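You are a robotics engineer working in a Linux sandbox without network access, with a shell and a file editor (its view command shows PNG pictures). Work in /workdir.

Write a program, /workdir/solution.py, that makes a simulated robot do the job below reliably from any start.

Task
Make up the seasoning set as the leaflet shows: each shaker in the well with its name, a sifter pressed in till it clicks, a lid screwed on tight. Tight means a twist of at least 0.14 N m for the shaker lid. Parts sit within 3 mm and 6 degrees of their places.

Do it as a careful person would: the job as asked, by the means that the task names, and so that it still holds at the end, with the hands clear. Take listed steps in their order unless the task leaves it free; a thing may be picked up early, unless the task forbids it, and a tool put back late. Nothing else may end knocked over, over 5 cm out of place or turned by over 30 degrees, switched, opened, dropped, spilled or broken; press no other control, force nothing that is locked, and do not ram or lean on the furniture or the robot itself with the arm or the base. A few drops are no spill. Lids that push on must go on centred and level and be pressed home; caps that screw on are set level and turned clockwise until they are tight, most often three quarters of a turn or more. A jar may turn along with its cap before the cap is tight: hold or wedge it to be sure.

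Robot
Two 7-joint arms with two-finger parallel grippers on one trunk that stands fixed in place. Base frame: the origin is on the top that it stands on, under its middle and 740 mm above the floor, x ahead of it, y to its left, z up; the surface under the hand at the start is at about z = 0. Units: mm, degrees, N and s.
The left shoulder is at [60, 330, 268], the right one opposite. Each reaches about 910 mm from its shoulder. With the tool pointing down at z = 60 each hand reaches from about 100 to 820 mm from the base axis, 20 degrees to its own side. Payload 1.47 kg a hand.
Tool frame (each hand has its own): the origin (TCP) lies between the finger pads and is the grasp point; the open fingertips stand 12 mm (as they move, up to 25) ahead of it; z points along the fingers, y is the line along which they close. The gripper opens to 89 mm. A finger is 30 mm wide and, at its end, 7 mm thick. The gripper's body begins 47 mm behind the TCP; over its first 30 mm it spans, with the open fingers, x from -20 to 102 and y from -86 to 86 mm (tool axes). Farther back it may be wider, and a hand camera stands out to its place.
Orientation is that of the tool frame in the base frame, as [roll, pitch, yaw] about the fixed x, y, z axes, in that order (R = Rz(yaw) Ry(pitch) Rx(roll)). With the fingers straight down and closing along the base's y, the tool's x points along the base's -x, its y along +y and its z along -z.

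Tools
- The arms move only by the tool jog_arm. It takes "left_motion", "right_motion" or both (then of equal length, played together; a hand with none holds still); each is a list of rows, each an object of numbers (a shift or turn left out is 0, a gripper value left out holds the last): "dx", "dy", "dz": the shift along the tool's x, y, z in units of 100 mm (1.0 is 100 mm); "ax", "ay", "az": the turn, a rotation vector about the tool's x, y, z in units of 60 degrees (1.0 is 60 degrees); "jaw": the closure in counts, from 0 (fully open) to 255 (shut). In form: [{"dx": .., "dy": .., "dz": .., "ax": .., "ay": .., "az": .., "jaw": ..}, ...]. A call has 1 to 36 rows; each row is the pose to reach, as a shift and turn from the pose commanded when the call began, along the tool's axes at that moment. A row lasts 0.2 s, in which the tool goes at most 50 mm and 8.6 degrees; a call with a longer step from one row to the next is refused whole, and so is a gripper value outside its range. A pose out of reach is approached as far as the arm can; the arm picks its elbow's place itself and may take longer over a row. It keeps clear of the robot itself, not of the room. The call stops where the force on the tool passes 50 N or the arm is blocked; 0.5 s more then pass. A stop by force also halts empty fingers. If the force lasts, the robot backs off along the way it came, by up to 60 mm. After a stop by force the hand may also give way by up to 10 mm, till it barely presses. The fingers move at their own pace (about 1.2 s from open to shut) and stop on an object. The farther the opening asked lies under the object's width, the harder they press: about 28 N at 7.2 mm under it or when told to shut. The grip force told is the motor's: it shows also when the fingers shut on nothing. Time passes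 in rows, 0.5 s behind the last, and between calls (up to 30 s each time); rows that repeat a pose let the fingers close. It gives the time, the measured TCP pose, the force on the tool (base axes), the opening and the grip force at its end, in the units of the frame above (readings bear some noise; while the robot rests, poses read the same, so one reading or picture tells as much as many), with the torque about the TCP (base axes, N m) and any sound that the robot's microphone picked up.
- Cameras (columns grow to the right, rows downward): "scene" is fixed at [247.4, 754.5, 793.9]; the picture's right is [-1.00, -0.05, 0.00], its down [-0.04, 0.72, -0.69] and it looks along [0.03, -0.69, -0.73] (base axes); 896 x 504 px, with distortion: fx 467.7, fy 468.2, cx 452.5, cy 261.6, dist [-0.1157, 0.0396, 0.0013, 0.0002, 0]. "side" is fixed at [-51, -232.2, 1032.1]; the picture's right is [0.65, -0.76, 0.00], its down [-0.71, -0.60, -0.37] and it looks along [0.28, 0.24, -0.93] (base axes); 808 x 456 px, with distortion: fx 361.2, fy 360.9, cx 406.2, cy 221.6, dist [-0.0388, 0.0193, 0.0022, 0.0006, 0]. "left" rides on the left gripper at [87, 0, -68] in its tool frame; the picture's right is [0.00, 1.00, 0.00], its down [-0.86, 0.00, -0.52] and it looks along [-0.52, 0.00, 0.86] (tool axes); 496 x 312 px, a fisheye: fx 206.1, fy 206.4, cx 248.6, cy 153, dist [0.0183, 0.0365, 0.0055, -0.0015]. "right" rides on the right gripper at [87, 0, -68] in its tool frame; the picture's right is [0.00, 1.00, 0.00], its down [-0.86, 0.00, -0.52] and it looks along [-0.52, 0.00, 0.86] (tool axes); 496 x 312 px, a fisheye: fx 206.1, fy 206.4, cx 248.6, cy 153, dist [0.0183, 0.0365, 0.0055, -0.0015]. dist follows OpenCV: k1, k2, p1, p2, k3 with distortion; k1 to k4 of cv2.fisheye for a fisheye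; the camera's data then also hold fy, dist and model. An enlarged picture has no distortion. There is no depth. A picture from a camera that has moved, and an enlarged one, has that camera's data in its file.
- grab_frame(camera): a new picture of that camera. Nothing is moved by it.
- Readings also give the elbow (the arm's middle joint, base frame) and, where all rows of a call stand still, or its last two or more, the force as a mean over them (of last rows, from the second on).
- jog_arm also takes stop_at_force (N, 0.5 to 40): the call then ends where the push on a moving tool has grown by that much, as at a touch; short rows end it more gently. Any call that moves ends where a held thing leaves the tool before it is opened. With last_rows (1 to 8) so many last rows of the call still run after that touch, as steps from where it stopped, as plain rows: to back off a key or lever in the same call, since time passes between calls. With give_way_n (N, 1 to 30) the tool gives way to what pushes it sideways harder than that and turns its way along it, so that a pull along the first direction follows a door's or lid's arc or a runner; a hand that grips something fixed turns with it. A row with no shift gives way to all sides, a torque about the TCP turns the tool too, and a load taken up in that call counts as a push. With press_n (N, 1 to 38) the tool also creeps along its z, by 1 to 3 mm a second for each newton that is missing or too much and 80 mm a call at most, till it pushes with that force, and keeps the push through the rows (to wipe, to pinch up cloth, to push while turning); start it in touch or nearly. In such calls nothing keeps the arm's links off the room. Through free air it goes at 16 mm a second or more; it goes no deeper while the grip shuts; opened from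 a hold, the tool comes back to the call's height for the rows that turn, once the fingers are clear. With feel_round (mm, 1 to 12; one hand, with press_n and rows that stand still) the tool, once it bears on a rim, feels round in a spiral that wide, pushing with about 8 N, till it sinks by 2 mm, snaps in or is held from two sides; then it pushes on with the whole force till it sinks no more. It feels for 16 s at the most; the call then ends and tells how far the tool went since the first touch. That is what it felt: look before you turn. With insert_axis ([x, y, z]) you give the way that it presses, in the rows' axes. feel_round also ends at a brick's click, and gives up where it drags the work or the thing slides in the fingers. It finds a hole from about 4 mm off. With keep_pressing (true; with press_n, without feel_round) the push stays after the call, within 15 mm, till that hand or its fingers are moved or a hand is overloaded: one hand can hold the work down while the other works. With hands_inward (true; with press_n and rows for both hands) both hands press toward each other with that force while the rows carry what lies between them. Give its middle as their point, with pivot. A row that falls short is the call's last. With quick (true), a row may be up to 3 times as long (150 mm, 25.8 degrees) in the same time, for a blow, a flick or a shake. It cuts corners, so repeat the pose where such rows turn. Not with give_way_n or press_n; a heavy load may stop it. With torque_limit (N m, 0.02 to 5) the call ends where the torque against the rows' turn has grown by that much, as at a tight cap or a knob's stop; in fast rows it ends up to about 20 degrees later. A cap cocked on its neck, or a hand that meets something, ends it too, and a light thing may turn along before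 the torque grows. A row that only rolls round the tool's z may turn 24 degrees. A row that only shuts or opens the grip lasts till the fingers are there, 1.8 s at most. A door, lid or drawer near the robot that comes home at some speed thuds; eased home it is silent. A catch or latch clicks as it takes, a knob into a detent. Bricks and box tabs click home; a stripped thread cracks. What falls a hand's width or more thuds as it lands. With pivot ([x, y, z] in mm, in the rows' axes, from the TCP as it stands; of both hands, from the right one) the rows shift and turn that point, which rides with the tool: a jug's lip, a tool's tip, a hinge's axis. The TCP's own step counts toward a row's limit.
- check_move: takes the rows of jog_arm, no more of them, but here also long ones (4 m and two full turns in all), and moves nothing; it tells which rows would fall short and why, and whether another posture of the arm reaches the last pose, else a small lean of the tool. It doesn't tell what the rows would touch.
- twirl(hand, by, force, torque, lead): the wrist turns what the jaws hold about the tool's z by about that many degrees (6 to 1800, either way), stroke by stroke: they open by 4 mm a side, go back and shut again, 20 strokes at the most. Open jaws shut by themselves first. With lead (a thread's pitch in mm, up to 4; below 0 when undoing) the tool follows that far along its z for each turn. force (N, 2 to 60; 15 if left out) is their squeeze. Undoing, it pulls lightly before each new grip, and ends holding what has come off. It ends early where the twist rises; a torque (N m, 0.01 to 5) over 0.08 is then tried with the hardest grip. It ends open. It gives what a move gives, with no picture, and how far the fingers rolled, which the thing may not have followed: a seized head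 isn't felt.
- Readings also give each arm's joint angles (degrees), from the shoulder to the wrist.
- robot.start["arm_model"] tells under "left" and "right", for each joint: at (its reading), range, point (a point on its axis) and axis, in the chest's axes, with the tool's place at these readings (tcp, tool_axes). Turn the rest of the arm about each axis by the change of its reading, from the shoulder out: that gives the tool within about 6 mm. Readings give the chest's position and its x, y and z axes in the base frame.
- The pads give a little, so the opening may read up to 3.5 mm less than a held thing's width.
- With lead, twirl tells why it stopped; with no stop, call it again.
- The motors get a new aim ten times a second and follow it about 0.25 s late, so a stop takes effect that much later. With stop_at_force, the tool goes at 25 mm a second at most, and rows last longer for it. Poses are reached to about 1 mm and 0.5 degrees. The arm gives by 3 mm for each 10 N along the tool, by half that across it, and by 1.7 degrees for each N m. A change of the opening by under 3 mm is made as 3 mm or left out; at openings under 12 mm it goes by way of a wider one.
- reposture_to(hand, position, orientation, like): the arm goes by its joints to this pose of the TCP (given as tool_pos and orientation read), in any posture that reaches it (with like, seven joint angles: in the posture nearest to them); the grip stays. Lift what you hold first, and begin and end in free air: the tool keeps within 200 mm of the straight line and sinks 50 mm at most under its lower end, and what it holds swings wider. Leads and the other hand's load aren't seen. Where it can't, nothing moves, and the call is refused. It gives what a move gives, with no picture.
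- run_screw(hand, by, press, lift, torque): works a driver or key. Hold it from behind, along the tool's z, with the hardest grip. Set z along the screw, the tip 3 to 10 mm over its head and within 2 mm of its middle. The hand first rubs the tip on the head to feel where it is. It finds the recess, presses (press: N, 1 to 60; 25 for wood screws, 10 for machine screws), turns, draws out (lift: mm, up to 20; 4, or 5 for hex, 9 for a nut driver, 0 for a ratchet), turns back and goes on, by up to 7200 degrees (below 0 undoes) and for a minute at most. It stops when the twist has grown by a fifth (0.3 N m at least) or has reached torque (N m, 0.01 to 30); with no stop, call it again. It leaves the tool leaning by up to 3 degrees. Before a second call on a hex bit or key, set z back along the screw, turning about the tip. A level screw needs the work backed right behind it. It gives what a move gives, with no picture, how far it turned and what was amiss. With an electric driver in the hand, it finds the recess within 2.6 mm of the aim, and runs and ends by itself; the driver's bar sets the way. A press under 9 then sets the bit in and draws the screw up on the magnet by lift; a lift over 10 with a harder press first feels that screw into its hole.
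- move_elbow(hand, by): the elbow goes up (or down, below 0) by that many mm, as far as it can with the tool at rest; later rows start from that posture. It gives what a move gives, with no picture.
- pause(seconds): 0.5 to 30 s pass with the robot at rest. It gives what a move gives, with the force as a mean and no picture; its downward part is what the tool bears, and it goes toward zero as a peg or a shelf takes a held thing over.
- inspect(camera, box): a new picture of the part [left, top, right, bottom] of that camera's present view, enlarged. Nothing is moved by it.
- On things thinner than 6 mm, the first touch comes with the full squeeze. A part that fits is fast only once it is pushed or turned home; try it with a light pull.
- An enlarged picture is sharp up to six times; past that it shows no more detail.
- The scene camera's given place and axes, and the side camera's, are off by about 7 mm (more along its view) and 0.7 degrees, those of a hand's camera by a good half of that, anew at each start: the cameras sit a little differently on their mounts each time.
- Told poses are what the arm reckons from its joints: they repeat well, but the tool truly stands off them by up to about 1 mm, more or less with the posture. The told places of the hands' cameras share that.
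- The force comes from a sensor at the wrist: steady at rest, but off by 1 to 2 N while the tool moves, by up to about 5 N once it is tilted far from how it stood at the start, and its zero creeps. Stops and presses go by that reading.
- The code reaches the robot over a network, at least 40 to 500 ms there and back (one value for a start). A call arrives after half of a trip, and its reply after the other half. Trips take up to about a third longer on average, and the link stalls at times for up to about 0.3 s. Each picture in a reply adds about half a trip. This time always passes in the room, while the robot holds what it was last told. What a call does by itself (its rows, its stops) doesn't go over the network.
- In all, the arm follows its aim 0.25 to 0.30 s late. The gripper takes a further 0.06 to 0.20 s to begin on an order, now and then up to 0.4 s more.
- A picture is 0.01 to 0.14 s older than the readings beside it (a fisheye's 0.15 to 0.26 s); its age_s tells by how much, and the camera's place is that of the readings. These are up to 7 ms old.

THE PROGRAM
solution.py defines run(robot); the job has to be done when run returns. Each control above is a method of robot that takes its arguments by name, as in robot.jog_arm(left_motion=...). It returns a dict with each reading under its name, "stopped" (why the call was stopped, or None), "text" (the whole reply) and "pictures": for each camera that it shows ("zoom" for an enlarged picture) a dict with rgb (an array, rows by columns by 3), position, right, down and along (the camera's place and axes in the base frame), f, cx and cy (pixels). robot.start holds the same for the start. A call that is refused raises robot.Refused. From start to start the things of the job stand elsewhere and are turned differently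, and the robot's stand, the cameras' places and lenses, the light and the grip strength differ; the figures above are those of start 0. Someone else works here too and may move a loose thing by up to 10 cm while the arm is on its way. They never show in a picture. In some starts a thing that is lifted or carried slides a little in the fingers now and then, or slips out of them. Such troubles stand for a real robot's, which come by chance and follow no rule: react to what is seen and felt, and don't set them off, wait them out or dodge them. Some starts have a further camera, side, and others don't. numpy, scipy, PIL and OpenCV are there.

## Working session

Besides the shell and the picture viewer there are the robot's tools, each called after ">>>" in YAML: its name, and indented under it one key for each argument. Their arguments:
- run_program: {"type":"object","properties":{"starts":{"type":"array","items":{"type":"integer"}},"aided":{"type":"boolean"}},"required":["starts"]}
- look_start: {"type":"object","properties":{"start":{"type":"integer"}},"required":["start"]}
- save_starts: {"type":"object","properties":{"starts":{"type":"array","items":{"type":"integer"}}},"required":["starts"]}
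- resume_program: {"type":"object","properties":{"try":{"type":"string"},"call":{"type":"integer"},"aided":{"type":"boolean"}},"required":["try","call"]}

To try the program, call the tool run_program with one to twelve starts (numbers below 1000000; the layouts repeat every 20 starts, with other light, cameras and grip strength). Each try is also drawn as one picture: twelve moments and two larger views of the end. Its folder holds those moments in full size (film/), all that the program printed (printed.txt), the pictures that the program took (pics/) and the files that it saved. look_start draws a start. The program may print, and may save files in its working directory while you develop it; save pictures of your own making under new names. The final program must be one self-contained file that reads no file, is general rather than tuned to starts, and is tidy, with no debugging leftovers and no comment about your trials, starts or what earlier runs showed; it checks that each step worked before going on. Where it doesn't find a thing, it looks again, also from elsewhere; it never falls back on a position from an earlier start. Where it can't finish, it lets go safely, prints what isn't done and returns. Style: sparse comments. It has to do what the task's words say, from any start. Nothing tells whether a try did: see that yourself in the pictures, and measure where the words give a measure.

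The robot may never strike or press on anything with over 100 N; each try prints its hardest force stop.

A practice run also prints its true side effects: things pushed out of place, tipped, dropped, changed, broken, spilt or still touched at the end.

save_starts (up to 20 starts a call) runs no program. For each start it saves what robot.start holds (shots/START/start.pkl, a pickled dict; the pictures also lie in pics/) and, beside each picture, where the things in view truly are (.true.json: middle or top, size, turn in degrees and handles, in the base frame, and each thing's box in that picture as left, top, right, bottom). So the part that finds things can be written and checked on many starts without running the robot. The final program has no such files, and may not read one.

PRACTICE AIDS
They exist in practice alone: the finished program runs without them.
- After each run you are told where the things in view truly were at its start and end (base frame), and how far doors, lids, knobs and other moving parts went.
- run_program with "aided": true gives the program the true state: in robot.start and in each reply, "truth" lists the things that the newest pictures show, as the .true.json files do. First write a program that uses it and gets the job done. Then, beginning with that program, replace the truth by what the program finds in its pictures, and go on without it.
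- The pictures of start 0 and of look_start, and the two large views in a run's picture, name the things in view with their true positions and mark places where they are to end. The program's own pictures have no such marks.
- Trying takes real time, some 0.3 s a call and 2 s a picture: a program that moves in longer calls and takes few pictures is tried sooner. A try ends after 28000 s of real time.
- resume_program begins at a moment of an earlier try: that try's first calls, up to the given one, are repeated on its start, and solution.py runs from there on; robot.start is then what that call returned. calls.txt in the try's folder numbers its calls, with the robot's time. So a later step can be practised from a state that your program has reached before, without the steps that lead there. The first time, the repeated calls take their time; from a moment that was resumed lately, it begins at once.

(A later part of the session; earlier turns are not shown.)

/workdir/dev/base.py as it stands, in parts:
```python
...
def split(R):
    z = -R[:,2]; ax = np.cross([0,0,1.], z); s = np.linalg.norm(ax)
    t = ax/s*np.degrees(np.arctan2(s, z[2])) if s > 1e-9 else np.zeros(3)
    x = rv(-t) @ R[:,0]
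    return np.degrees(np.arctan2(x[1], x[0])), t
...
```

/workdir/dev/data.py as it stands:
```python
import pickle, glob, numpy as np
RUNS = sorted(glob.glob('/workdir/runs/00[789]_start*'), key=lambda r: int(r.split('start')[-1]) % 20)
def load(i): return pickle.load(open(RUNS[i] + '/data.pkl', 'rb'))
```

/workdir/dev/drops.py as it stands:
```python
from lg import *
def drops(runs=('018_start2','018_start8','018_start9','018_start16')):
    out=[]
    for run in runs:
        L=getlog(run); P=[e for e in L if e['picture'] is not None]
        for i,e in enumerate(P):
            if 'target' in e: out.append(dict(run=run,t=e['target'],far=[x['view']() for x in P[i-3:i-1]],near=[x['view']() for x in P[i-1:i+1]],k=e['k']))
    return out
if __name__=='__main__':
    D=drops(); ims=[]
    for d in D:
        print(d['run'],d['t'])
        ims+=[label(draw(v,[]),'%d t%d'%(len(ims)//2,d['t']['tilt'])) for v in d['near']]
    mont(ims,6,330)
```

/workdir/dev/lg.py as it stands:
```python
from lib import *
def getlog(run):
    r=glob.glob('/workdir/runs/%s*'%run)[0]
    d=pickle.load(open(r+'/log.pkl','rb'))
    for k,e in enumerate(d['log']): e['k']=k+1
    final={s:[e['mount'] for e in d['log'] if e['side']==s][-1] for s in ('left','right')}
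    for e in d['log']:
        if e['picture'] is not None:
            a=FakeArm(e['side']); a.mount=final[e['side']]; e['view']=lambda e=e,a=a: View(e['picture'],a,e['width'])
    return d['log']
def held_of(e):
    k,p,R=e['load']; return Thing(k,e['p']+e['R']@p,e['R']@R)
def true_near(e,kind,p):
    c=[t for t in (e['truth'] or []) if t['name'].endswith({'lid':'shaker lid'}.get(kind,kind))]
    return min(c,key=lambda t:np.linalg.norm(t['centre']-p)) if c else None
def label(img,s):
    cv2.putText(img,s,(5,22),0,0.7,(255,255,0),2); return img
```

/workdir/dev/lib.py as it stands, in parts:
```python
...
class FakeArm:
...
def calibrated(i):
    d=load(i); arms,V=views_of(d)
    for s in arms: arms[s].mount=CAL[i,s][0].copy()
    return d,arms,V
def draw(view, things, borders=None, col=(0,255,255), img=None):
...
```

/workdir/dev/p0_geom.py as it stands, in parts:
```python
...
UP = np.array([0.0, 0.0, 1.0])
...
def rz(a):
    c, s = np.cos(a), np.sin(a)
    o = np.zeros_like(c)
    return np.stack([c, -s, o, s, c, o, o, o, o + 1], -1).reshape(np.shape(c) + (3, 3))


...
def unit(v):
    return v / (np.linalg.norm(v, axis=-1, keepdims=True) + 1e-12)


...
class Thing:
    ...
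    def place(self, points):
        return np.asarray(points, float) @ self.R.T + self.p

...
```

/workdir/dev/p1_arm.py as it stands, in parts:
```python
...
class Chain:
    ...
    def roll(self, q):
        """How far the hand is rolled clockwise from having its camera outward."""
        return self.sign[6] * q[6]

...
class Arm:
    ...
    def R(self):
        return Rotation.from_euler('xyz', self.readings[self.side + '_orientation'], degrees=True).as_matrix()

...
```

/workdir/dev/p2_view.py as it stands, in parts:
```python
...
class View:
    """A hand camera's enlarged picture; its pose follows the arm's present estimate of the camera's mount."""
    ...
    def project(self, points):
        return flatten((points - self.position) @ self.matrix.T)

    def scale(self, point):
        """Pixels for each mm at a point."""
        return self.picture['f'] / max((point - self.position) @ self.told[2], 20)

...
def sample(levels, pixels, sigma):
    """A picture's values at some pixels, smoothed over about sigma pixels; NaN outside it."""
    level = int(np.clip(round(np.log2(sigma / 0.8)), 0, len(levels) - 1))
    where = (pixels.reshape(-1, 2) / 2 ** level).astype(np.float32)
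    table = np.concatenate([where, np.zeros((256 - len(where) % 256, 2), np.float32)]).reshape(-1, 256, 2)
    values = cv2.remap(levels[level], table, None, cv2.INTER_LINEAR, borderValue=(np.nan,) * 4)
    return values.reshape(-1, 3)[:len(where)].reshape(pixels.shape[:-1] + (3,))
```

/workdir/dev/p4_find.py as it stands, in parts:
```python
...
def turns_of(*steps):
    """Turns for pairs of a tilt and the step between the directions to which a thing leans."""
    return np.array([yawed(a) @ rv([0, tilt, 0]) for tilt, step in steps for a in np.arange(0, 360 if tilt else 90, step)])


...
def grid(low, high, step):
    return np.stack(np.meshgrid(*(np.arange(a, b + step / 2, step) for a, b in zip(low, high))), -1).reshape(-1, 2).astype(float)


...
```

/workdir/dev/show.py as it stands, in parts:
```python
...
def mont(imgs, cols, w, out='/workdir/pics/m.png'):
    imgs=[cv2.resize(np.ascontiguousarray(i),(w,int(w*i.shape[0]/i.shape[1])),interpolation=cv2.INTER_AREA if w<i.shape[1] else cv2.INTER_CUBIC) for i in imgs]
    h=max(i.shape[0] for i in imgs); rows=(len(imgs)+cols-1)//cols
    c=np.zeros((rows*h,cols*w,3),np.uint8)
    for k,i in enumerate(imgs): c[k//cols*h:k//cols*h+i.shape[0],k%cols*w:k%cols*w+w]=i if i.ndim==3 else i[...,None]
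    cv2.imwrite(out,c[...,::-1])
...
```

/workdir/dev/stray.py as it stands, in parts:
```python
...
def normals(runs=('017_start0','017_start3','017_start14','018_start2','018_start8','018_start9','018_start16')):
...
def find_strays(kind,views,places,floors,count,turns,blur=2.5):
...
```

```bash
cd /workdir/dev; cp -r /workdir/dev /workdir/bak_$(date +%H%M) 2>/dev/null; rm -f /workdir/bak_*/*.pkl; time timeout 550 python3 stray.py 0 x
```

```text
0 sifter 0 [OK e1 t1 s0.46 m0.90] [-- e7 t179 s0.15 m0.42] [-- e8 t46 s0.24 m0.42] [-- e9 t125 s0.11 m0.29] 0.5s
1 lid 180 [OK e2 t180 s0.47 m0.80] [OK e2 t180 s0.46 m0.78] [-- e2 t5 s0.28 m0.69] [-- e10 t124 s0.27 m0.45] [-- e15 t115 s0.27 m0.43] 0.8s
2 lid 180 [-- e3 t2 s0.32 m0.76] [OK e1 t178 s0.52 m0.73] [OK e1 t178 s0.52 m0.72] [-- e3 t1 s0.32 m0.70] [-- e23 t97 s0.26 m0.53] 1.0s
3 lid 131 [-- e8 t148 s0.28 m0.49] [-- e23 t29 s0.17 m0.49] [-- e41 t92 s0.16 m0.43] [-- e14 t152 s0.23 m0.43] [-- e15 t28 s0.15 m0.42] 1.3s
4 sifter 0 [OK e2 t1 s0.44 m0.85] [-- e11 t155 s0.13 m0.31] [-- e13 t23 s0.08 m0.27] [-- e11 t119 s0.07 m0.26] 0.8s
5 lid 180 [OK e2 t179 s0.51 m0.79] [-- e2 t7 s0.33 m0.64] [-- e9 t36 s0.18 m0.49] [-- e8 t141 s0.31 m0.47] [-- e8 t138 s0.34 m0.46] 1.0s
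6 lid 180 [OK e2 t180 s0.41 m0.81] [OK e2 t180 s0.35 m0.79] [-- e3 t6 s0.25 m0.72] [-- e3 t6 s0.26 m0.70] [-- e18 t108 s0.23 m0.50] 1.0s
7 lid 90 [OK e1 t90 s0.36 m0.89] [OK e1 t90 s0.36 m0.89] [-- e3 t150 s0.32 m0.56] [-- e3 t31 s0.22 m0.54] [-- e3 t31 s0.22 m0.53] 1.0s
8 sifter 30 [OK e1 t29 s0.42 m0.83] [OK e1 t29 s0.41 m0.83] [-- e6 t156 s0.13 m0.39] [-- e5 t172 s0.11 m0.33] 0.5s
9 lid 0 [OK e2 t4 s0.17 m0.70] [-- e2 t179 s0.19 m0.54] [-- e16 t100 s0.14 m0.44] [-- e20 t70 s0.12 m0.42] [-- e21 t113 s0.18 m0.42] 1.3s
10 lid 0 [OK e3 t4 s0.18 m0.69] [-- e2 t176 s0.16 m0.51] [-- e3 t176 s0.16 m0.46] [-- e14 t33 s0.08 m0.38] [-- e20 t88 s0.13 m0.36] 1.3s
11 sifter 180 [OK e1 t180 s0.59 m0.89] [OK e1 t180 s0.59 m0.89] [-- e6 t4 s0.11 m0.38] [-- e6 t3 s0.11 m0.38] 0.5s
12 lid 90 [OK e2 t91 s0.23 m0.64] [OK e2 t90 s0.20 m0.53] [-- e8 t31 s0.14 m0.48] [-- e7 t148 s0.23 m0.45] [-- e8 t153 s0.23 m0.44] 0.9s
13 sifter 0 [OK e2 t1 s0.50 m0.89] [OK e2 t1 s0.44 m0.89] [-- e7 t179 s0.15 m0.42] [-- e7 t126 s0.09 m0.31] 0.5s
14 sifter 0 [OK e2 t0 s0.50 m0.91] [OK e2 t0 s0.50 m0.91] [-- e6 t152 s0.10 m0.33] [-- e6 t151 s0.11 m0.32] 0.5s
15 sifter 0 [OK e2 t1 s0.50 m0.87] [OK e2 t1 s0.50 m0.87] [-- e7 t180 s0.16 m0.41] [-- e7 t180 s0.16 m0.41] 0.5s
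16 sifter 0 [OK e2 t1 s0.47 m0.79] [OK e2 t1 s0.46 m0.79] [-- e6 t176 s0.17 m0.36] [-- e3 t159 s0.11 m0.29] 0.6s
17 sifter 0 [OK e2 t1 s0.50 m0.82] [OK e2 t1 s0.50 m0.82] [-- e7 t180 s0.18 m0.41] [-- e7 t180 s0.19 m0.41] 0.5s
18 lid 0 [OK e2 t1 s0.29 m0.80] [-- e2 t177 s0.27 m0.51] [-- e2 t178 s0.27 m0.51] [-- e7 t17 s0.18 m0.46] [-- e14 t90 s0.13 m0.39] 1.1s
19 lid 0 [OK e2 t1 s0.26 m0.73] [-- e2 t177 s0.26 m0.50] [-- e2 t178 s0.27 m0.49] [-- e6 t17 s0.16 m0.47] [-- e14 t89 s0.11 m0.36] 1.1s
20 lid 0 [OK e2 t2 s0.22 m0.71] [OK e2 t1 s0.21 m0.71] [-- e2 t178 s0.21 m0.49] [-- e4 t177 s0.21 m0.46] [-- e5 t104 s0.08 m0.29] 1.2s
21 lid 20 [OK e2 t18 s0.22 m0.65] [-- e2 t161 s0.25 m0.57] [-- e2 t162 s0.25 m0.56] [-- e7 t25 s0.13 m0.43] [-- e28 t87 s0.11 m0.32] 1.1s
22 lid 0 [OK e2 t1 s0.24 m0.72] [-- e6 t15 s0.19 m0.52] [-- e2 t177 s0.22 m0.49] [-- e2 t177 s0.22 m0.48] [-- e4 t109 s0.08 m0.29] 1.0s
23 sifter 0 [OK e1 t1 s0.50 m0.88] [OK e1 t1 s0.49 m0.88] [-- e7 t179 s0.16 m0.40] [-- e7 t180 s0.16 m0.39] 0.6s
24 sifter 0 [OK e1 t1 s0.50 m0.89] [OK e1 t1 s0.33 m0.86] [-- e7 t180 s0.14 m0.44] [-- e7 t180 s0.13 m0.43] 0.6s
25 sifter 0 [OK e1 t1 s0.51 m0.89] [OK e1 t1 s0.52 m0.89] [-- e7 t180 s0.19 m0.42] [-- e7 t180 s0.19 m0.42] 0.6s
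26 sifter 0 [OK e1 t1 s0.53 m0.92] [OK e1 t1 s0.53 m0.92] [-- e7 t180 s0.19 m0.44] [-- e7 t180 s0.19 m0.44] 0.6s
27 sifter 0 [OK e2 t0 s0.50 m0.91] [OK e2 t0 s0.50 m0.91] [-- e7 t179 s0.16 m0.44] [-- e7 t179 s0.16 m0.44] 0.6s
28 sifter 0 [OK e1 t1 s0.51 m0.93] [OK e1 t1 s0.51 m0.93] [-- e7 t180 s0.16 m0.41] [-- e7 t180 s0.16 m0.41] 0.6s
29 lid 0 [OK e2 t1 s0.25 m0.80] [OK e2 t0 s0.26 m0.78] [-- e2 t175 s0.25 m0.47] [-- e3 t177 s0.25 m0.45] [-- e10 t118 s0.14 m0.31] 1.1s
30 lid 0 [OK e1 t2 s0.20 m0.74] [OK e1 t2 s0.19 m0.74] [-- e1 t180 s0.19 m0.55] [-- e0 t177 s0.20 m0.46] [-- e19 t103 s0.13 m0.27] 0.9s
31 lid 0 [OK e2 t1 s0.30 m0.79] [-- e2 t178 s0.27 m0.46] [-- e8 t28 s0.18 m0.43] [-- e3 t167 s0.23 m0.39] [-- e15 t100 s0.20 m0.35] 0.9s
32 lid 0 [OK e2 t1 s0.28 m0.76] [OK e2 t3 s0.29 m0.76] [-- e2 t176 s0.27 m0.55] [-- e2 t178 s0.28 m0.54] [-- e29 t94 s0.12 m0.29] 1.0s
33 lid 0 [OK e2 t2 s0.25 m0.73] [OK e1 t5 s0.19 m0.57] [-- e1 t176 s0.24 m0.54] [-- e2 t179 s0.24 m0.50] [-- e11 t116 s0.15 m0.28] 0.9s
34 sifter 0 [OK e1 t1 s0.51 m0.91] [OK e1 t1 s0.51 m0.91] [-- e7 t180 s0.16 m0.46] [-- e7 t180 s0.16 m0.46] 0.5s
35 sifter 0 [OK e1 t1 s0.51 m0.88] [OK e1 t1 s0.51 m0.87] [-- e6 t171 s0.10 m0.33] [-- e4 t151 s0.10 m0.27] 0.5s
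36 sifter 0 [OK e1 t2 s0.47 m0.80] [OK e1 t2 s0.47 m0.80] [-- e6 t179 s0.16 m0.40] [-- e3 t150 s0.10 m0.29] 0.5s
37 sifter 0 [OK e1 t1 s0.48 m0.83] [OK e1 t1 s0.49 m0.83] [-- e5 t179 s0.16 m0.41] [-- e4 t149 s0.12 m0.29] 0.5s
38 sifter 0 [OK e2 t1 s0.49 m0.87] [OK e2 t1 s0.49 m0.87] [-- e5 t179 s0.15 m0.41] [-- e5 t179 s0.14 m0.41] 0.5s
39 lid 0 [OK e0 t5 s0.22 m0.72] [OK e1 t4 s0.22 m0.71] [-- e1 t180 s0.26 m0.62] [-- e1 t178 s0.24 m0.58] [-- e11 t91 s0.11 m0.40] 0.9s
40 lid 0 [OK e1 t5 s0.24 m0.75] [OK e1 t4 s0.25 m0.72] [-- e2 t180 s0.28 m0.60] [-- e2 t178 s0.27 m0.57] [-- e11 t127 s0.18 m0.42] 1.0s
41 lid 0 [OK e1 t1 s0.24 m0.81] [OK e1 t1 s0.24 m0.81] [-- e1 t179 s0.22 m0.55] [-- e2 t179 s0.22 m0.47] [-- e22 t107 s0.12 m0.37] 1.0s
42 sifter 0 [OK e2 t1 s0.49 m0.78] [OK e2 t1 s0.49 m0.78] [-- e6 t173 s0.21 m0.49] [-- e6 t173 s0.22 m0.49] 0.6s
43 lid 0 [-- e2 t179 s0.30 m0.70] [-- e3 t179 s0.30 m0.69] [OK e2 t3 s0.26 m0.66] [OK e2 t3 s0.26 m0.66] [-- e14 t77 s0.14 m0.36] 1.1s
44 sifter 0 [OK e2 t1 s0.51 m0.92] [OK e2 t1 s0.35 m0.91] [-- e7 t179 s0.17 m0.41] [-- e6 t144 s0.18 m0.38] 0.6s
45 lid 0 [OK e2 t1 s0.30 m0.82] [-- e2 t178 s0.28 m0.53] [-- e3 t178 s0.28 m0.47] [-- e6 t22 s0.17 m0.44] [-- e20 t108 s0.20 m0.40] 1.1s
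46 sifter 0 [OK e2 t0 s0.49 m0.92] [OK e2 t0 s0.49 m0.92] [-- e7 t179 s0.16 m0.44] [-- e7 t179 s0.16 m0.44] 0.6s
47 lid 0 [OK e1 t5 s0.20 m0.71] [-- e2 t179 s0.22 m0.56] [-- e2 t177 s0.23 m0.55] [-- e5 t10 s0.16 m0.45] [-- e10 t134 s0.13 m0.33] 1.1s
48 sifter 0 [OK e1 t1 s0.51 m0.85] [OK e1 t1 s0.51 m0.85] [-- e7 t180 s0.16 m0.43] [-- e5 t151 s0.10 m0.30] 0.6s
49 lid 0 [OK e2 t2 s0.26 m0.75] [-- e1 t177 s0.23 m0.50] [-- e2 t178 s0.22 m0.45] [-- e7 t27 s0.16 m0.44] [-- e20 t94 s0.17 m0.40] 1.1s
50 sifter 0 [OK e1 t0 s0.50 m0.92] [OK e1 t0 s0.50 m0.92] [-- e7 t179 s0.16 m0.46] [-- e7 t179 s0.16 m0.45] 0.6s
51 lid 24 [OK e2 t24 s0.26 m0.75] [OK e2 t24 s0.25 m0.74] [-- e2 t160 s0.28 m0.58] [-- e14 t94 s0.15 m0.56] [-- e4 t155 s0.26 m0.54] 0.9s
52 sifter 0 [OK e1 t0 s0.49 m0.94] [OK e1 t0 s0.50 m0.93] [-- e7 t179 s0.15 m0.42] [-- e7 t179 s0.16 m0.41] 0.5s
53 lid 20 [OK e1 t20 s0.23 m0.75] [-- e1 t161 s0.23 m0.54] [-- e10 t17 s0.18 m0.52] [-- e1 t157 s0.22 m0.46] [-- e3 t109 s0.17 m0.35] 1.1s
54 sifter 0 [OK e1 t1 s0.50 m0.93] [OK e1 t1 s0.50 m0.93] [-- e6 t153 s0.11 m0.27] [-- e2 t136 s0.13 m0.25] 0.6s
55 lid 0 [OK e2 t2 s0.27 m0.64] [-- e2 t173 s0.31 m0.58] [-- e11 t1 s0.17 m0.54] [-- e6 t175 s0.23 m0.48] [-- e18 t78 s0.20 m0.45] 1.1s
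56 sifter 0 [OK e1 t0 s0.51 m0.92] [OK e1 t0 s0.51 m0.92] [-- e7 t179 s0.15 m0.46] [-- e6 t173 s0.13 m0.38] 0.6s
57 lid 20 [OK e2 t18 s0.26 m0.72] [OK e2 t18 s0.27 m0.71] [-- e1 t160 s0.30 m0.61] [-- e1 t163 s0.30 m0.57] [-- e15 t95 s0.12 m0.49] 0.9s
58 sifter 0 [OK e1 t1 s0.44 m0.82] [OK e1 t1 s0.50 m0.81] [-- e5 t165 s0.16 m0.36] [-- e10 t135 s0.08 m0.25] 0.5s
59 lid 20 [OK e2 t18 s0.24 m0.75] [OK e2 t18 s0.24 m0.74] [-- e2 t160 s0.26 m0.61] [-- e2 t162 s0.27 m0.58] [-- e15 t90 s0.15 m0.45] 1.0s
60 sifter 0 [OK e2 t1 s0.50 m0.90] [OK e2 t1 s0.50 m0.90] [-- e6 t160 s0.15 m0.32] [-- e7 t150 s0.11 m0.28] 0.6s
61 lid 17 [OK e2 t16 s0.26 m0.73] [OK e2 t16 s0.26 m0.71] [-- e1 t164 s0.31 m0.62] [-- e1 t167 s0.31 m0.51] [-- e6 t122 s0.21 m0.45] 1.1s
62 sifter 0 [OK e1 t0 s0.51 m0.93] [OK e1 t0 s0.34 m0.92] [-- e7 t180 s0.16 m0.43] [-- e2 t134 s0.10 m0.29] 0.6s
63 lid 0 [OK e1 t4 s0.24 m0.71] [OK e1 t3 s0.23 m0.70] [-- e1 t179 s0.26 m0.55] [-- e3 t173 s0.24 m0.47] [-- e9 t115 s0.16 m0.35] 1.0s
64 sifter 0 [OK e2 t0 s0.49 m0.92] [-- e1 t169 s0.29 m0.53] [-- e9 t54 s0.23 m0.46] [-- e8 t179 s0.16 m0.42] 0.6s
65 lid 0 [OK e1 t2 s0.26 m0.74] [OK e2 t3 s0.23 m0.74] [-- e1 t179 s0.25 m0.65] [-- e2 t177 s0.28 m0.60] [-- e12 t79 s0.18 m0.41] 0.9s
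66 sifter 0 [OK e1 t1 s0.49 m0.89] [OK e1 t1 s0.49 m0.89] [-- e7 t180 s0.15 m0.42] [-- e7 t180 s0.16 m0.41] 0.5s
67 lid 21 [OK e2 t19 s0.24 m0.72] [OK e2 t18 s0.25 m0.70] [-- e2 t164 s0.24 m0.60] [-- e3 t163 s0.28 m0.55] [-- e15 t100 s0.12 m0.48] 0.9s
68 sifter 0 [OK e1 t1 s0.49 m0.86] [-- e3 t16 s0.22 m0.45] [-- e7 t180 s0.15 m0.43] [-- e7 t180 s0.14 m0.42] 0.4s
69 lid 0 [OK e2 t2 s0.19 m0.70] [-- e1 t178 s0.21 m0.48] [-- e1 t178 s0.21 m0.48] [-- e12 t117 s0.14 m0.35] [OK e2 t2 s0.19 m0.31] 0.8s
70 lid 0 [OK e1 t3 s0.25 m0.76] [-- e1 t180 s0.25 m0.58] [-- e1 t180 s0.25 m0.55] [-- e9 t26 s0.13 m0.40] [-- e13 t118 s0.13 m0.25] 1.0s
71 sifter 0 [OK e2 t1 s0.51 m0.95] [OK e2 t1 s0.51 m0.95] [-- e8 t179 s0.16 m0.44] [-- e7 t158 s0.11 m0.25] 0.6s
72 lid 0 [OK e2 t4 s0.18 m0.73] [OK e2 t4 s0.20 m0.61] [-- e2 t176 s0.20 m0.56] [-- e2 t179 s0.22 m0.56] [-- e3 t109 s0.09 m0.30] 1.0s
real	1m5.432s
user	1m1.870s
sys	0m3.428s
```

```bash
cd /workdir/dev; cat > t_flip.py <<'E'
from stray import *
D=drops()+normals()
pickle.dump([dict(run=d['run'],t=d['t'],near=[(v.picture,v.arm.mount,v.arm.side) for v in d['near']],far=[(v.picture,v.arm.mount,v.arm.side) for v in d.get('far',[])]) for d in D],open('caps.pkl','wb'))
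ims=[]
for i in (1,2,5,6,7,12,43,39,55,65,11,3):
    d=D[i]
    for v in d['near']:
        c=v.project(np.array(d['t']['centre'],float)); s=v.scale(np.array(d['t']['centre']))*32
        im=draw(v,[]); x0,y0=max(int(c[0]-s),0),max(int(c[1]-s),0)
        ims.append(label(cv2.resize(im[y0:int(c[1]+s),x0:int(c[0]+s)],(330,330)),'%d t%d'%(i,d['t']['tilt'])))
mont(ims,6,330)
E
python3 t_flip.py; cat mont.py show.py
```

```text
import sys,cv2,numpy as np
def mont(files,out,cols=3,w=600,scale=None):
    ims=[cv2.imread(f) if isinstance(f,str) else f for f in files]
    ims=[cv2.resize(i,(w,int(i.shape[0]*w/i.shape[1])),interpolation=cv2.INTER_CUBIC if i.shape[1]<w else cv2.INTER_AREA) for i in ims]
    h=max(i.shape[0] for i in ims)
    ims=[np.pad(i,((0,h-i.shape[0]),(0,0),(0,0))) for i in ims]
    while len(ims)%cols: ims.append(np.zeros_like(ims[0]))
    cv2.imwrite(out,np.vstack([np.hstack(ims[i:i+cols]) for i in range(0,len(ims),cols)]))
if __name__=='__main__':
    mont(sys.argv[4:],sys.argv[1],int(sys.argv[2]),int(sys.argv[3]))
import sys; sys.path.insert(0,'/workdir/dev')
from data import *
import cv2
def mont(imgs, cols, w, out='/workdir/pics/m.png'):
    imgs=[cv2.resize(np.ascontiguousarray(i),(w,int(w*i.shape[0]/i.shape[1])),interpolation=cv2.INTER_AREA if w<i.shape[1] else cv2.INTER_CUBIC) for i in imgs]
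    h=max(i.shape[0] for i in imgs); rows=(len(imgs)+cols-1)//cols
    c=np.zeros((rows*h,cols*w,3),np.uint8)
    for k,i in enumerate(imgs): c[k//cols*h:k//cols*h+i.shape[0],k%cols*w:k%cols*w+w]=i if i.ndim==3 else i[...,None]
    cv2.imwrite(out,c[...,::-1])
if __name__=='__main__':
    d=load(int(sys.argv[1]))
    mont([e['picture']['rgb'] for e in d['log'] if any(t in e['tag'] for t in sys.argv[2].split(','))], int(sys.argv[3]), int(sys.argv[4]), '/workdir/pics/m.png')
```

View /workdir/pics/m.png

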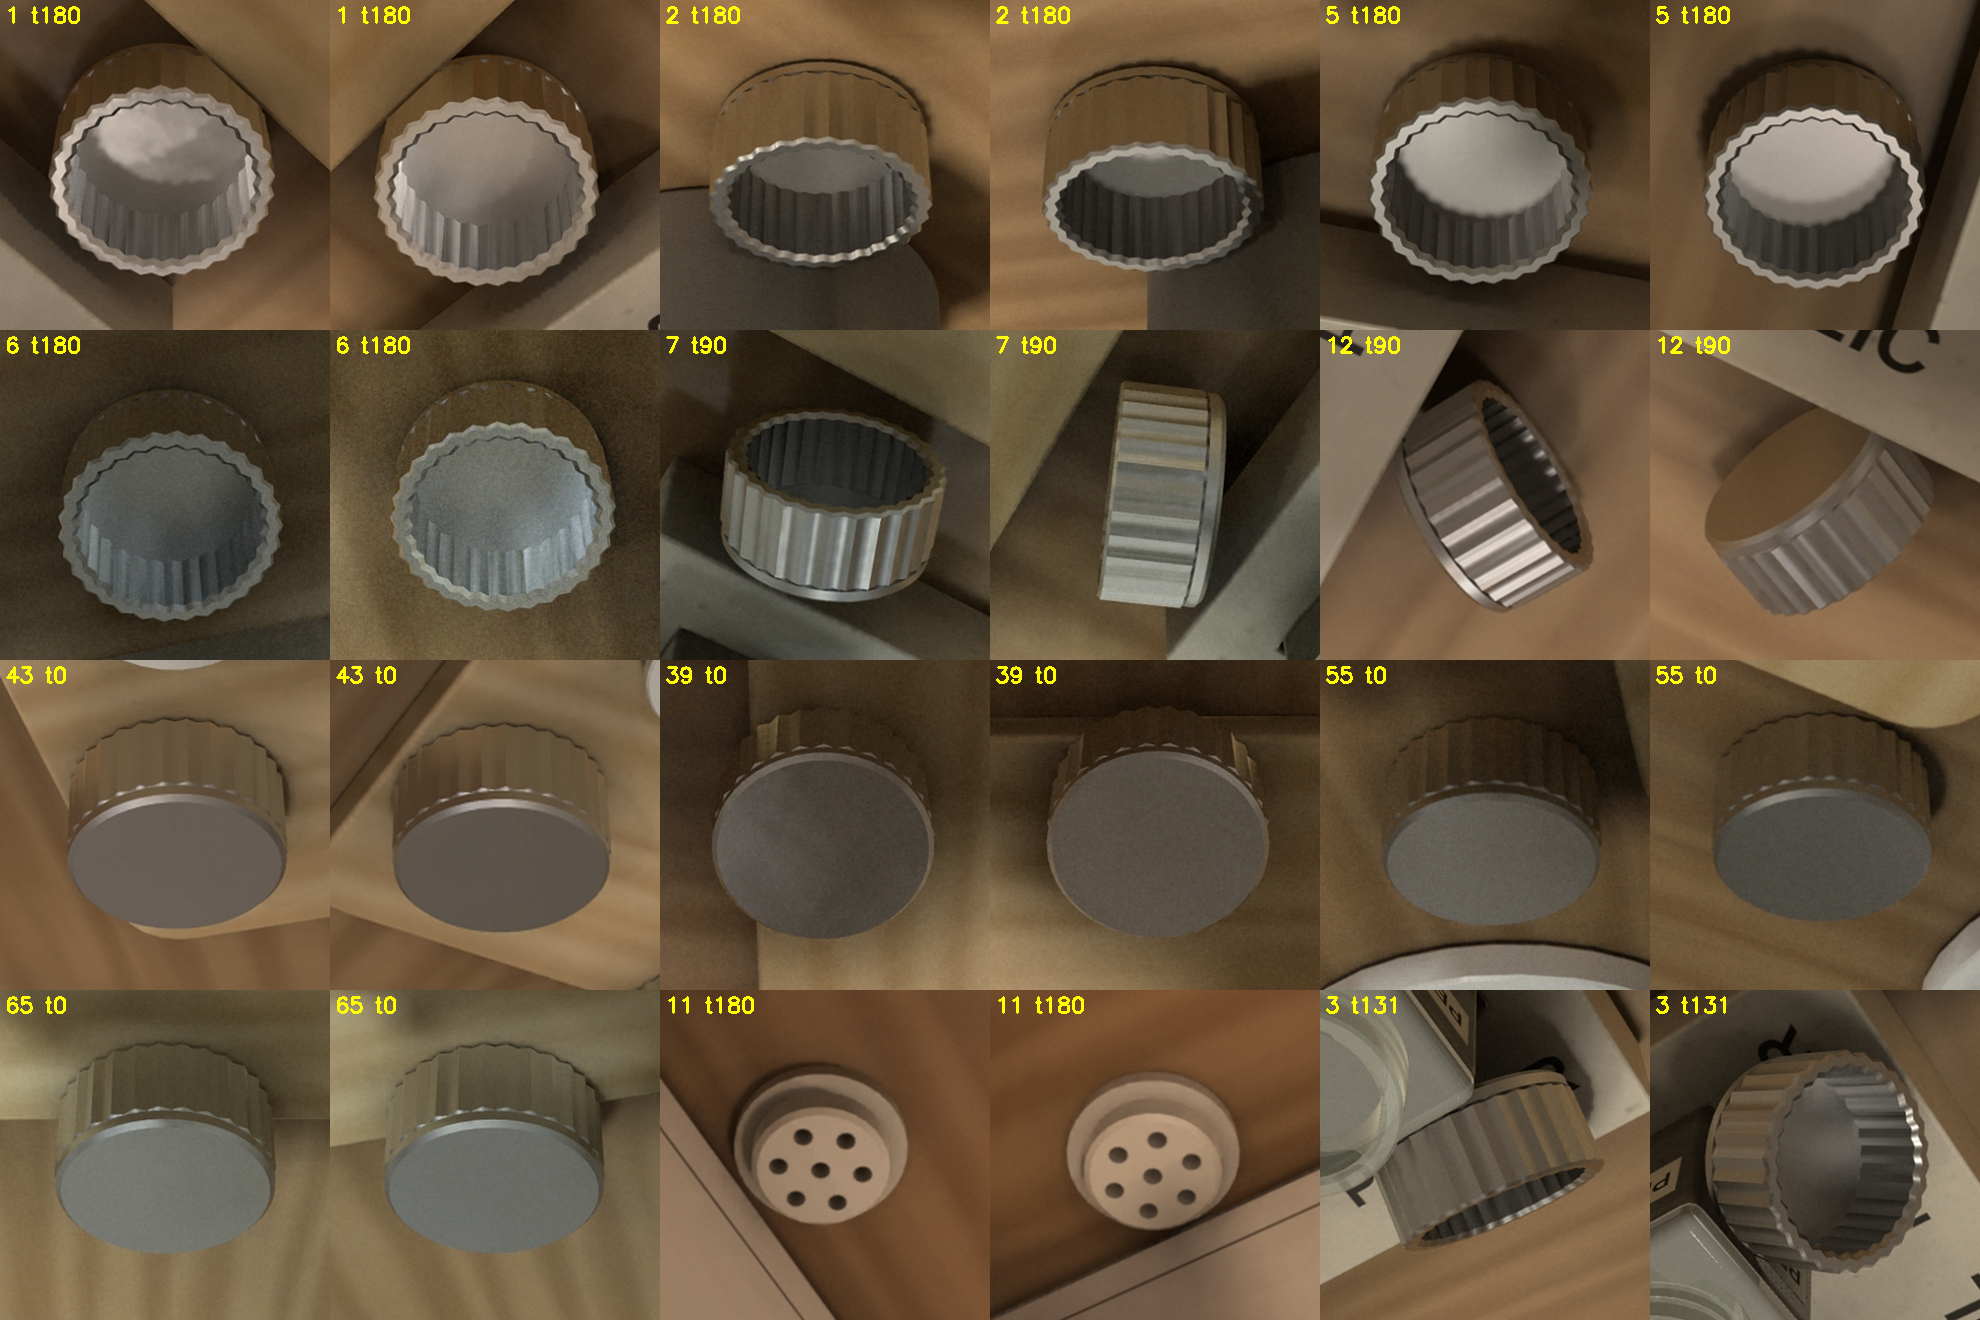

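```bash
cd /workdir/dev; cat > capdata.py <<'E'
from lg import *
def _v(x):
    a=FakeArm(x[2]); a.mount=x[1]; return View(x[0],a,89)
def caps():
    D=pickle.load(open('caps.pkl','rb'))
    for d in D: d['near']=[_v(x) for x in d['near']]; d['far']=[_v(x) for x in d['far']]
    return D
E
cat > t_flip.py <<'E'
from stray import *
from capdata import caps
RING=np.array([r*rz(np.arange(90)*np.pi/45)[:,:,0] for r in (11,13,15,16.5)])
def rough(lid,v):
    end=np.sign((v.position-lid.p)@lid.R[:,2]); pts=lid.place(RING+UP*10*end)
    px=v.project(pts); s=v.scale(lid.p)
    a=sample(v.tinted,px,0.5*s)[...,0]
    d=np.abs(a-np.roll(a,2,1)); 
    return unit(v.position-lid.p)@lid.R[:,2], np.nanmean(d), np.nanpercentile(d,85), np.nanmean(np.abs(a-sample(v.tinted,px,3*s)[...,0]))
rng=np.random.default_rng(0)
for i,d in enumerate(caps()):
    kind=d['t']['name'].split()[-1]; c=np.array(d['t']['centre'])
    if kind!='lid': continue
    turns=turns_of((0,90),(25,45),(50,30),(90,15),(130,30),(155,45),(180,360))
    F=find_strays(kind,d['near'],grid(c[:2]-9,c[:2]+9,3),(0,10,30) if c[2]>28 else (0,10),2,turns)
    t=max(F,key=lambda t:t.score+t.match)
    print(i,d['t']['tilt'],'%.0f'%t.tilt,' | '.join('%.2f: %.3f %.3f %.3f'%rough(t,v) for v in d['near']))
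E
python3 t_flip.py
```

```text
1 180 180 -0.86: 0.064 0.107 0.061 | -0.85: 0.055 0.105 0.049
2 180 178 -0.60: 0.064 0.120 0.105 | -0.60: 0.079 0.155 0.149
3 131 149 -0.64: 0.080 0.158 0.086 | -0.98: 0.110 0.202 0.073
5 180 179 -0.85: 0.090 0.152 0.106 | -0.84: 0.078 0.152 0.109
6 180 180 -0.86: 0.059 0.108 0.052 | -0.86: 0.045 0.088 0.037
7 90 90 -0.51: 0.072 0.128 0.130 | -0.06: 0.038 0.066 0.092
9 0 4 0.87: 0.010 0.018 0.011 | 0.89: 0.016 0.032 0.016
10 0 4 0.87: 0.007 0.011 0.012 | 0.90: 0.009 0.016 0.013
12 90 91 -0.31: 0.114 0.197 0.267 | 0.40: 0.022 0.029 0.046
18 0 1 0.86: 0.000 0.001 0.018 | 0.85: 0.011 0.017 0.008
19 0 1 0.86: 0.000 0.001 0.017 | 0.85: 0.013 0.019 0.009
20 0 1 0.86: 0.000 0.001 0.016 | 0.85: 0.016 0.026 0.010
21 20 18 0.82: 0.008 0.015 0.007 | 0.66: 0.003 0.005 0.016
22 0 1 0.86: 0.001 0.001 0.014 | 0.85: 0.010 0.015 0.010
29 0 0 0.85: 0.013 0.020 0.010 | 0.85: 0.007 0.014 0.024
30 0 3 0.87: 0.016 0.029 0.010 | 0.87: 0.012 0.026 0.006
31 0 1 0.85: 0.012 0.019 0.011 | 0.86: 0.013 0.020 0.022
32 0 2 0.87: 0.012 0.022 0.011 | 0.86: 0.006 0.010 0.029
33 0 1 0.86: 0.024 0.038 0.010 | 0.86: 0.007 0.012 0.025
39 0 5 0.88: 0.019 0.034 0.015 | 0.88: 0.008 0.014 0.008
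40 0 5 0.88: 0.009 0.015 0.013 | 0.88: 0.015 0.026 0.023
41 0 1 0.85: 0.012 0.020 0.013 | 0.85: 0.015 0.026 0.012
43 0 179 -0.64: 0.002 0.004 0.013 | -0.64: 0.003 0.005 0.022
45 0 1 0.85: 0.010 0.017 0.027 | 0.86: 0.012 0.019 0.014
47 0 6 0.89: 0.008 0.014 0.005 | 0.88: 0.004 0.008 0.007
49 0 2 0.85: 0.009 0.015 0.023 | 0.88: 0.013 0.024 0.009
51 24 23 0.63: 0.016 0.033 0.018 | 0.92: 0.025 0.043 0.018
53 20 20 0.89: 0.009 0.016 0.009 | 0.95: 0.013 0.023 0.006
55 0 2 0.65: 0.010 0.018 0.021 | 0.65: 0.007 0.012 0.012
57 20 18 0.81: 0.006 0.012 0.013 | 0.64: 0.004 0.008 0.025
59 20 18 0.67: 0.007 0.012 0.022 | 0.89: 0.006 0.011 0.010
61 17 16 0.39: 0.014 0.021 0.048 | 0.58: 0.007 0.013 0.017
63 0 3 0.85: 0.017 0.032 0.026 | 0.88: 0.014 0.025 0.011
65 0 2 0.66: 0.005 0.010 0.008 | 0.66: 0.004 0.007 0.010
67 21 18 0.83: 0.005 0.009 0.015 | 0.67: 0.006 0.011 0.023
69 0 2 0.98: 0.007 0.013 0.005 | 0.87: 0.005 0.009 0.008
70 0 3 0.87: 0.004 0.007 0.010 | 0.85: 0.017 0.033 0.025
72 0 4 0.89: 0.004 0.007 0.007 | 0.89: 0.020 0.035 0.009
```

```bash
cd /workdir/dev; cat t_find.py data.py; python3 - <<'E'
from lib import *
d,arms,V=calibrated(13)
print([(v.side,v.tag) for v in V][:60]); print(d['truth'][:30])
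E
```

```text
from lib import *
what=sys.argv[1]
for i in ([int(a) for a in sys.argv[2:]] or range(20)):
    d,arms,V=calibrated(i); t0=time.time(); line='%2d '%i
    VL=[v for v in V if v.side=='left' and v.tag=='survey']; VR=[v for v in V if v.side=='right' and v.tag=='survey']
    if what=='large':
        for a in arms.values(): a.mount[:]=0
        for kind,name,vs,lo,hi in (('block','seasoning block',VL,(150,-50),(450,300)),('leaflet','seasoning set leaflet',VL,(400,-100),(700,400)),('shaker board','shaker board',VL,(150,250),(450,600)),('lid board','lid board',VR,(150,-350),(450,0))):
            f=find_large(kind,vs,lo,hi); t=truth_of(d,name)[0]
            e=(f.p-t['centre'])@yawed(t['yaw'])
            line+='| %s %s %.0f m%.2f '%(kind[:3],e[:2].round(),wrap(f.yaw-t['yaw'],90),f.match)
    if what=='shakers':
        F=find_shakers(VL,grid((130,200),(510,640),8),10); T=np.array([truth_of(d,n+' shaker')[0]['centre'] for n in SPICES])
        for f in sorted(F,key=lambda f:-f.score):
            e=np.linalg.norm(T-f.p,axis=1); k=e.argmin(); line+=' %s%.2f'%(SPICES[k][:2].upper() if e[k]<5 else SPICES[k][:2] if e[k]<45 else '--',f.score)
    if what=='caps':
        F=find_caps(VR,grid((20,-400),(500,100),6),12); T=truth_of(d,'sifter')+truth_of(d,'shaker lid'); P=np.array([t['centre'] for t in T])
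        for s,l in F:
            e=np.linalg.norm(P-l.p,axis=1); k=e.argmin(); f=s if k<4 else l
            line+=' %s(%.1f,%.1f)'%('SL'[int(k>3)]+('' if np.linalg.norm(P[k]-f.p)<5 else '!') if e[k]<25 else '-',holes_show(s,VR),l.match)
    print(line,'%.0fs'%(time.time()-t0))
import pickle, glob, numpy as np
RUNS = sorted(glob.glob('/workdir/runs/00[789]_start*'), key=lambda r: int(r.split('start')[-1]) % 20)
def load(i): return pickle.load(open(RUNS[i] + '/data.pkl', 'rb'))
[('left', 'survey'), ('left', 'survey'), ('left', 'survey'), ('left', 'survey'), ('left', 'survey'), ('left', 'survey'), ('left', 'survey'), ('left', 'survey'), ('left', 'survey'), ('left', 'survey'), ('left', 'block'), ('left', 'block'), ('left', 'block'), ('left', 'block'), ('left', 'block'), ('left', 'garlic shaker'), ('left', 'garlic shaker'), ('left', 'paprika shaker'), ('left', 'paprika shaker'), ('left', 'basil shaker'), ('left', 'basil shaker'), ('left', 'pepper shaker'), ('left', 'pepper shaker'), ('left', 'sifter'), ('left', 'sifter'), ('left', 'shaker lid'), ('left', 'shaker lid'), ('left', 'shaker lid'), ('left', 'shaker lid'), ('right', 'survey'), ('right', 'survey'), ('right', 'survey'), ('right', 'survey'), ('right', 'survey'), ('right', 'survey'), ('right', 'survey'), ('right', 'survey'), ('right', 'block'), ('right', 'block'), ('right', 'block'), ('right', 'block'), ('right', 'block'), ('right', 'sifter'), ('right', 'sifter'), ('right', 'sifter'), ('right', 'sifter'), ('right', 'sifter'), ('right', 'shaker lid'), ('right', 'shaker lid'), ('right', 'shaker lid'), ('right', 'shaker lid')]
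[{'name': 'seasoning block', 'centre': [259.0, 155.0, 15.0], 'size': [304.0, 96.0, 30.0], 'yaw': -93.0, 'tilt': 0, 'foot_top_z': [0.0, 30.0]}, {'name': 'garlic shaker', 'centre': [417.0, 511.0, 21.0], 'size': [42.0, 42.0, 72.0], 'yaw': 93.0, 'tilt': 90, 'foot_top_z': [0.0, 42.0]}, {'name': 'paprika shaker', 'centre': [203.0, 575.0, 21.0], 'size': [42.0, 42.0, 72.0], 'yaw': 0.0, 'tilt': 90, 'foot_top_z': [0.0, 42.0]}, {'name': 'basil shaker', 'centre': [299.0, 354.0, 46.0], 'size': [42.0, 42.0, 72.0], 'yaw': 113.0, 'tilt': 0, 'foot_top_z': [10.0, 82.0]}, {'name': 'pepper shaker', 'centre': [259.0, 464.0, 46.0], 'size': [42.0, 42.0, 72.0], 'yaw': -101.0, 'tilt': 0, 'foot_top_z': [10.0, 82.0]}, {'name': 'sifter', 'centre': [80.0, 10.0, 6.0], 'size': [34.0, 34.0, 11.0], 'yaw': -82.0, 'tilt': 0, 'foot_top_z': [0.0, 11.0]}, {'name': 'sifter', 'centre': [203.0, -165.0, 16.0], 'size': [34.0, 34.0, 11.0], 'yaw': 90.0, 'tilt': 0, 'foot_top_z': [10.0, 21.0]}, {'name': 'sifter', 'centre': [292.0, -78.0, 16.0], 'size': [34.0, 34.0, 11.0], 'yaw': -77.0, 'tilt': 0, 'foot_top_z': [10.0, 21.0]}, {'name': 'sifter', 'centre': [285.0, -142.0, 16.0], 'size': [34.0, 34.0, 11.0], 'yaw': -134.0, 'tilt': 0, 'foot_top_z': [10.0, 21.0]}, {'name': 'shaker lid', 'centre': [169.0, -241.0, 20.0], 'size': [42.0, 42.0, 20.0], 'yaw': -156.0, 'tilt': 0, 'foot_top_z': [10.0, 30.0]}, {'name': 'shaker lid', 'centre': [271.0, -254.0, 20.0], 'size': [42.0, 42.0, 20.0], 'yaw': 161.0, 'tilt': 0, 'foot_top_z': [10.0, 30.0]}, {'name': 'shaker lid', 'centre': [378.0, -80.0, 20.0], 'size': [42.0, 42.0, 20.0], 'yaw': 80.0, 'tilt': 0, 'foot_top_z': [10.0, 30.0]}, {'name': 'shaker lid', 'centre': [362.0, -214.0, 20.0], 'size': [42.0, 42.0, 20.0], 'yaw': 100.0, 'tilt': 0, 'foot_top_z': [10.0, 30.0]}, {'name': 'seasoning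 set leaflet', 'centre': [513.0, 228.0, 133.0], 'size': [420.0, 193.0, 265.0], 'yaw': -83.0, 'tilt': 0, 'foot_top_z': [0.0, 265.0]}, {'name': 'lid board', 'centre': [275.0, -165.0, 5.0], 'size': [220.0, 220.0, 10.0], 'yaw': -90.0, 'tilt': 0, 'foot_top_z': [0.0, 10.0]}, {'name': 'basil plant', 'centre': [575.0, -461.0, 125.0], 'size': [160.0, 160.0, 250.0], 'yaw': -90.0, 'tilt': 0, 'foot_top_z': [0.0, 250.0]}]
```

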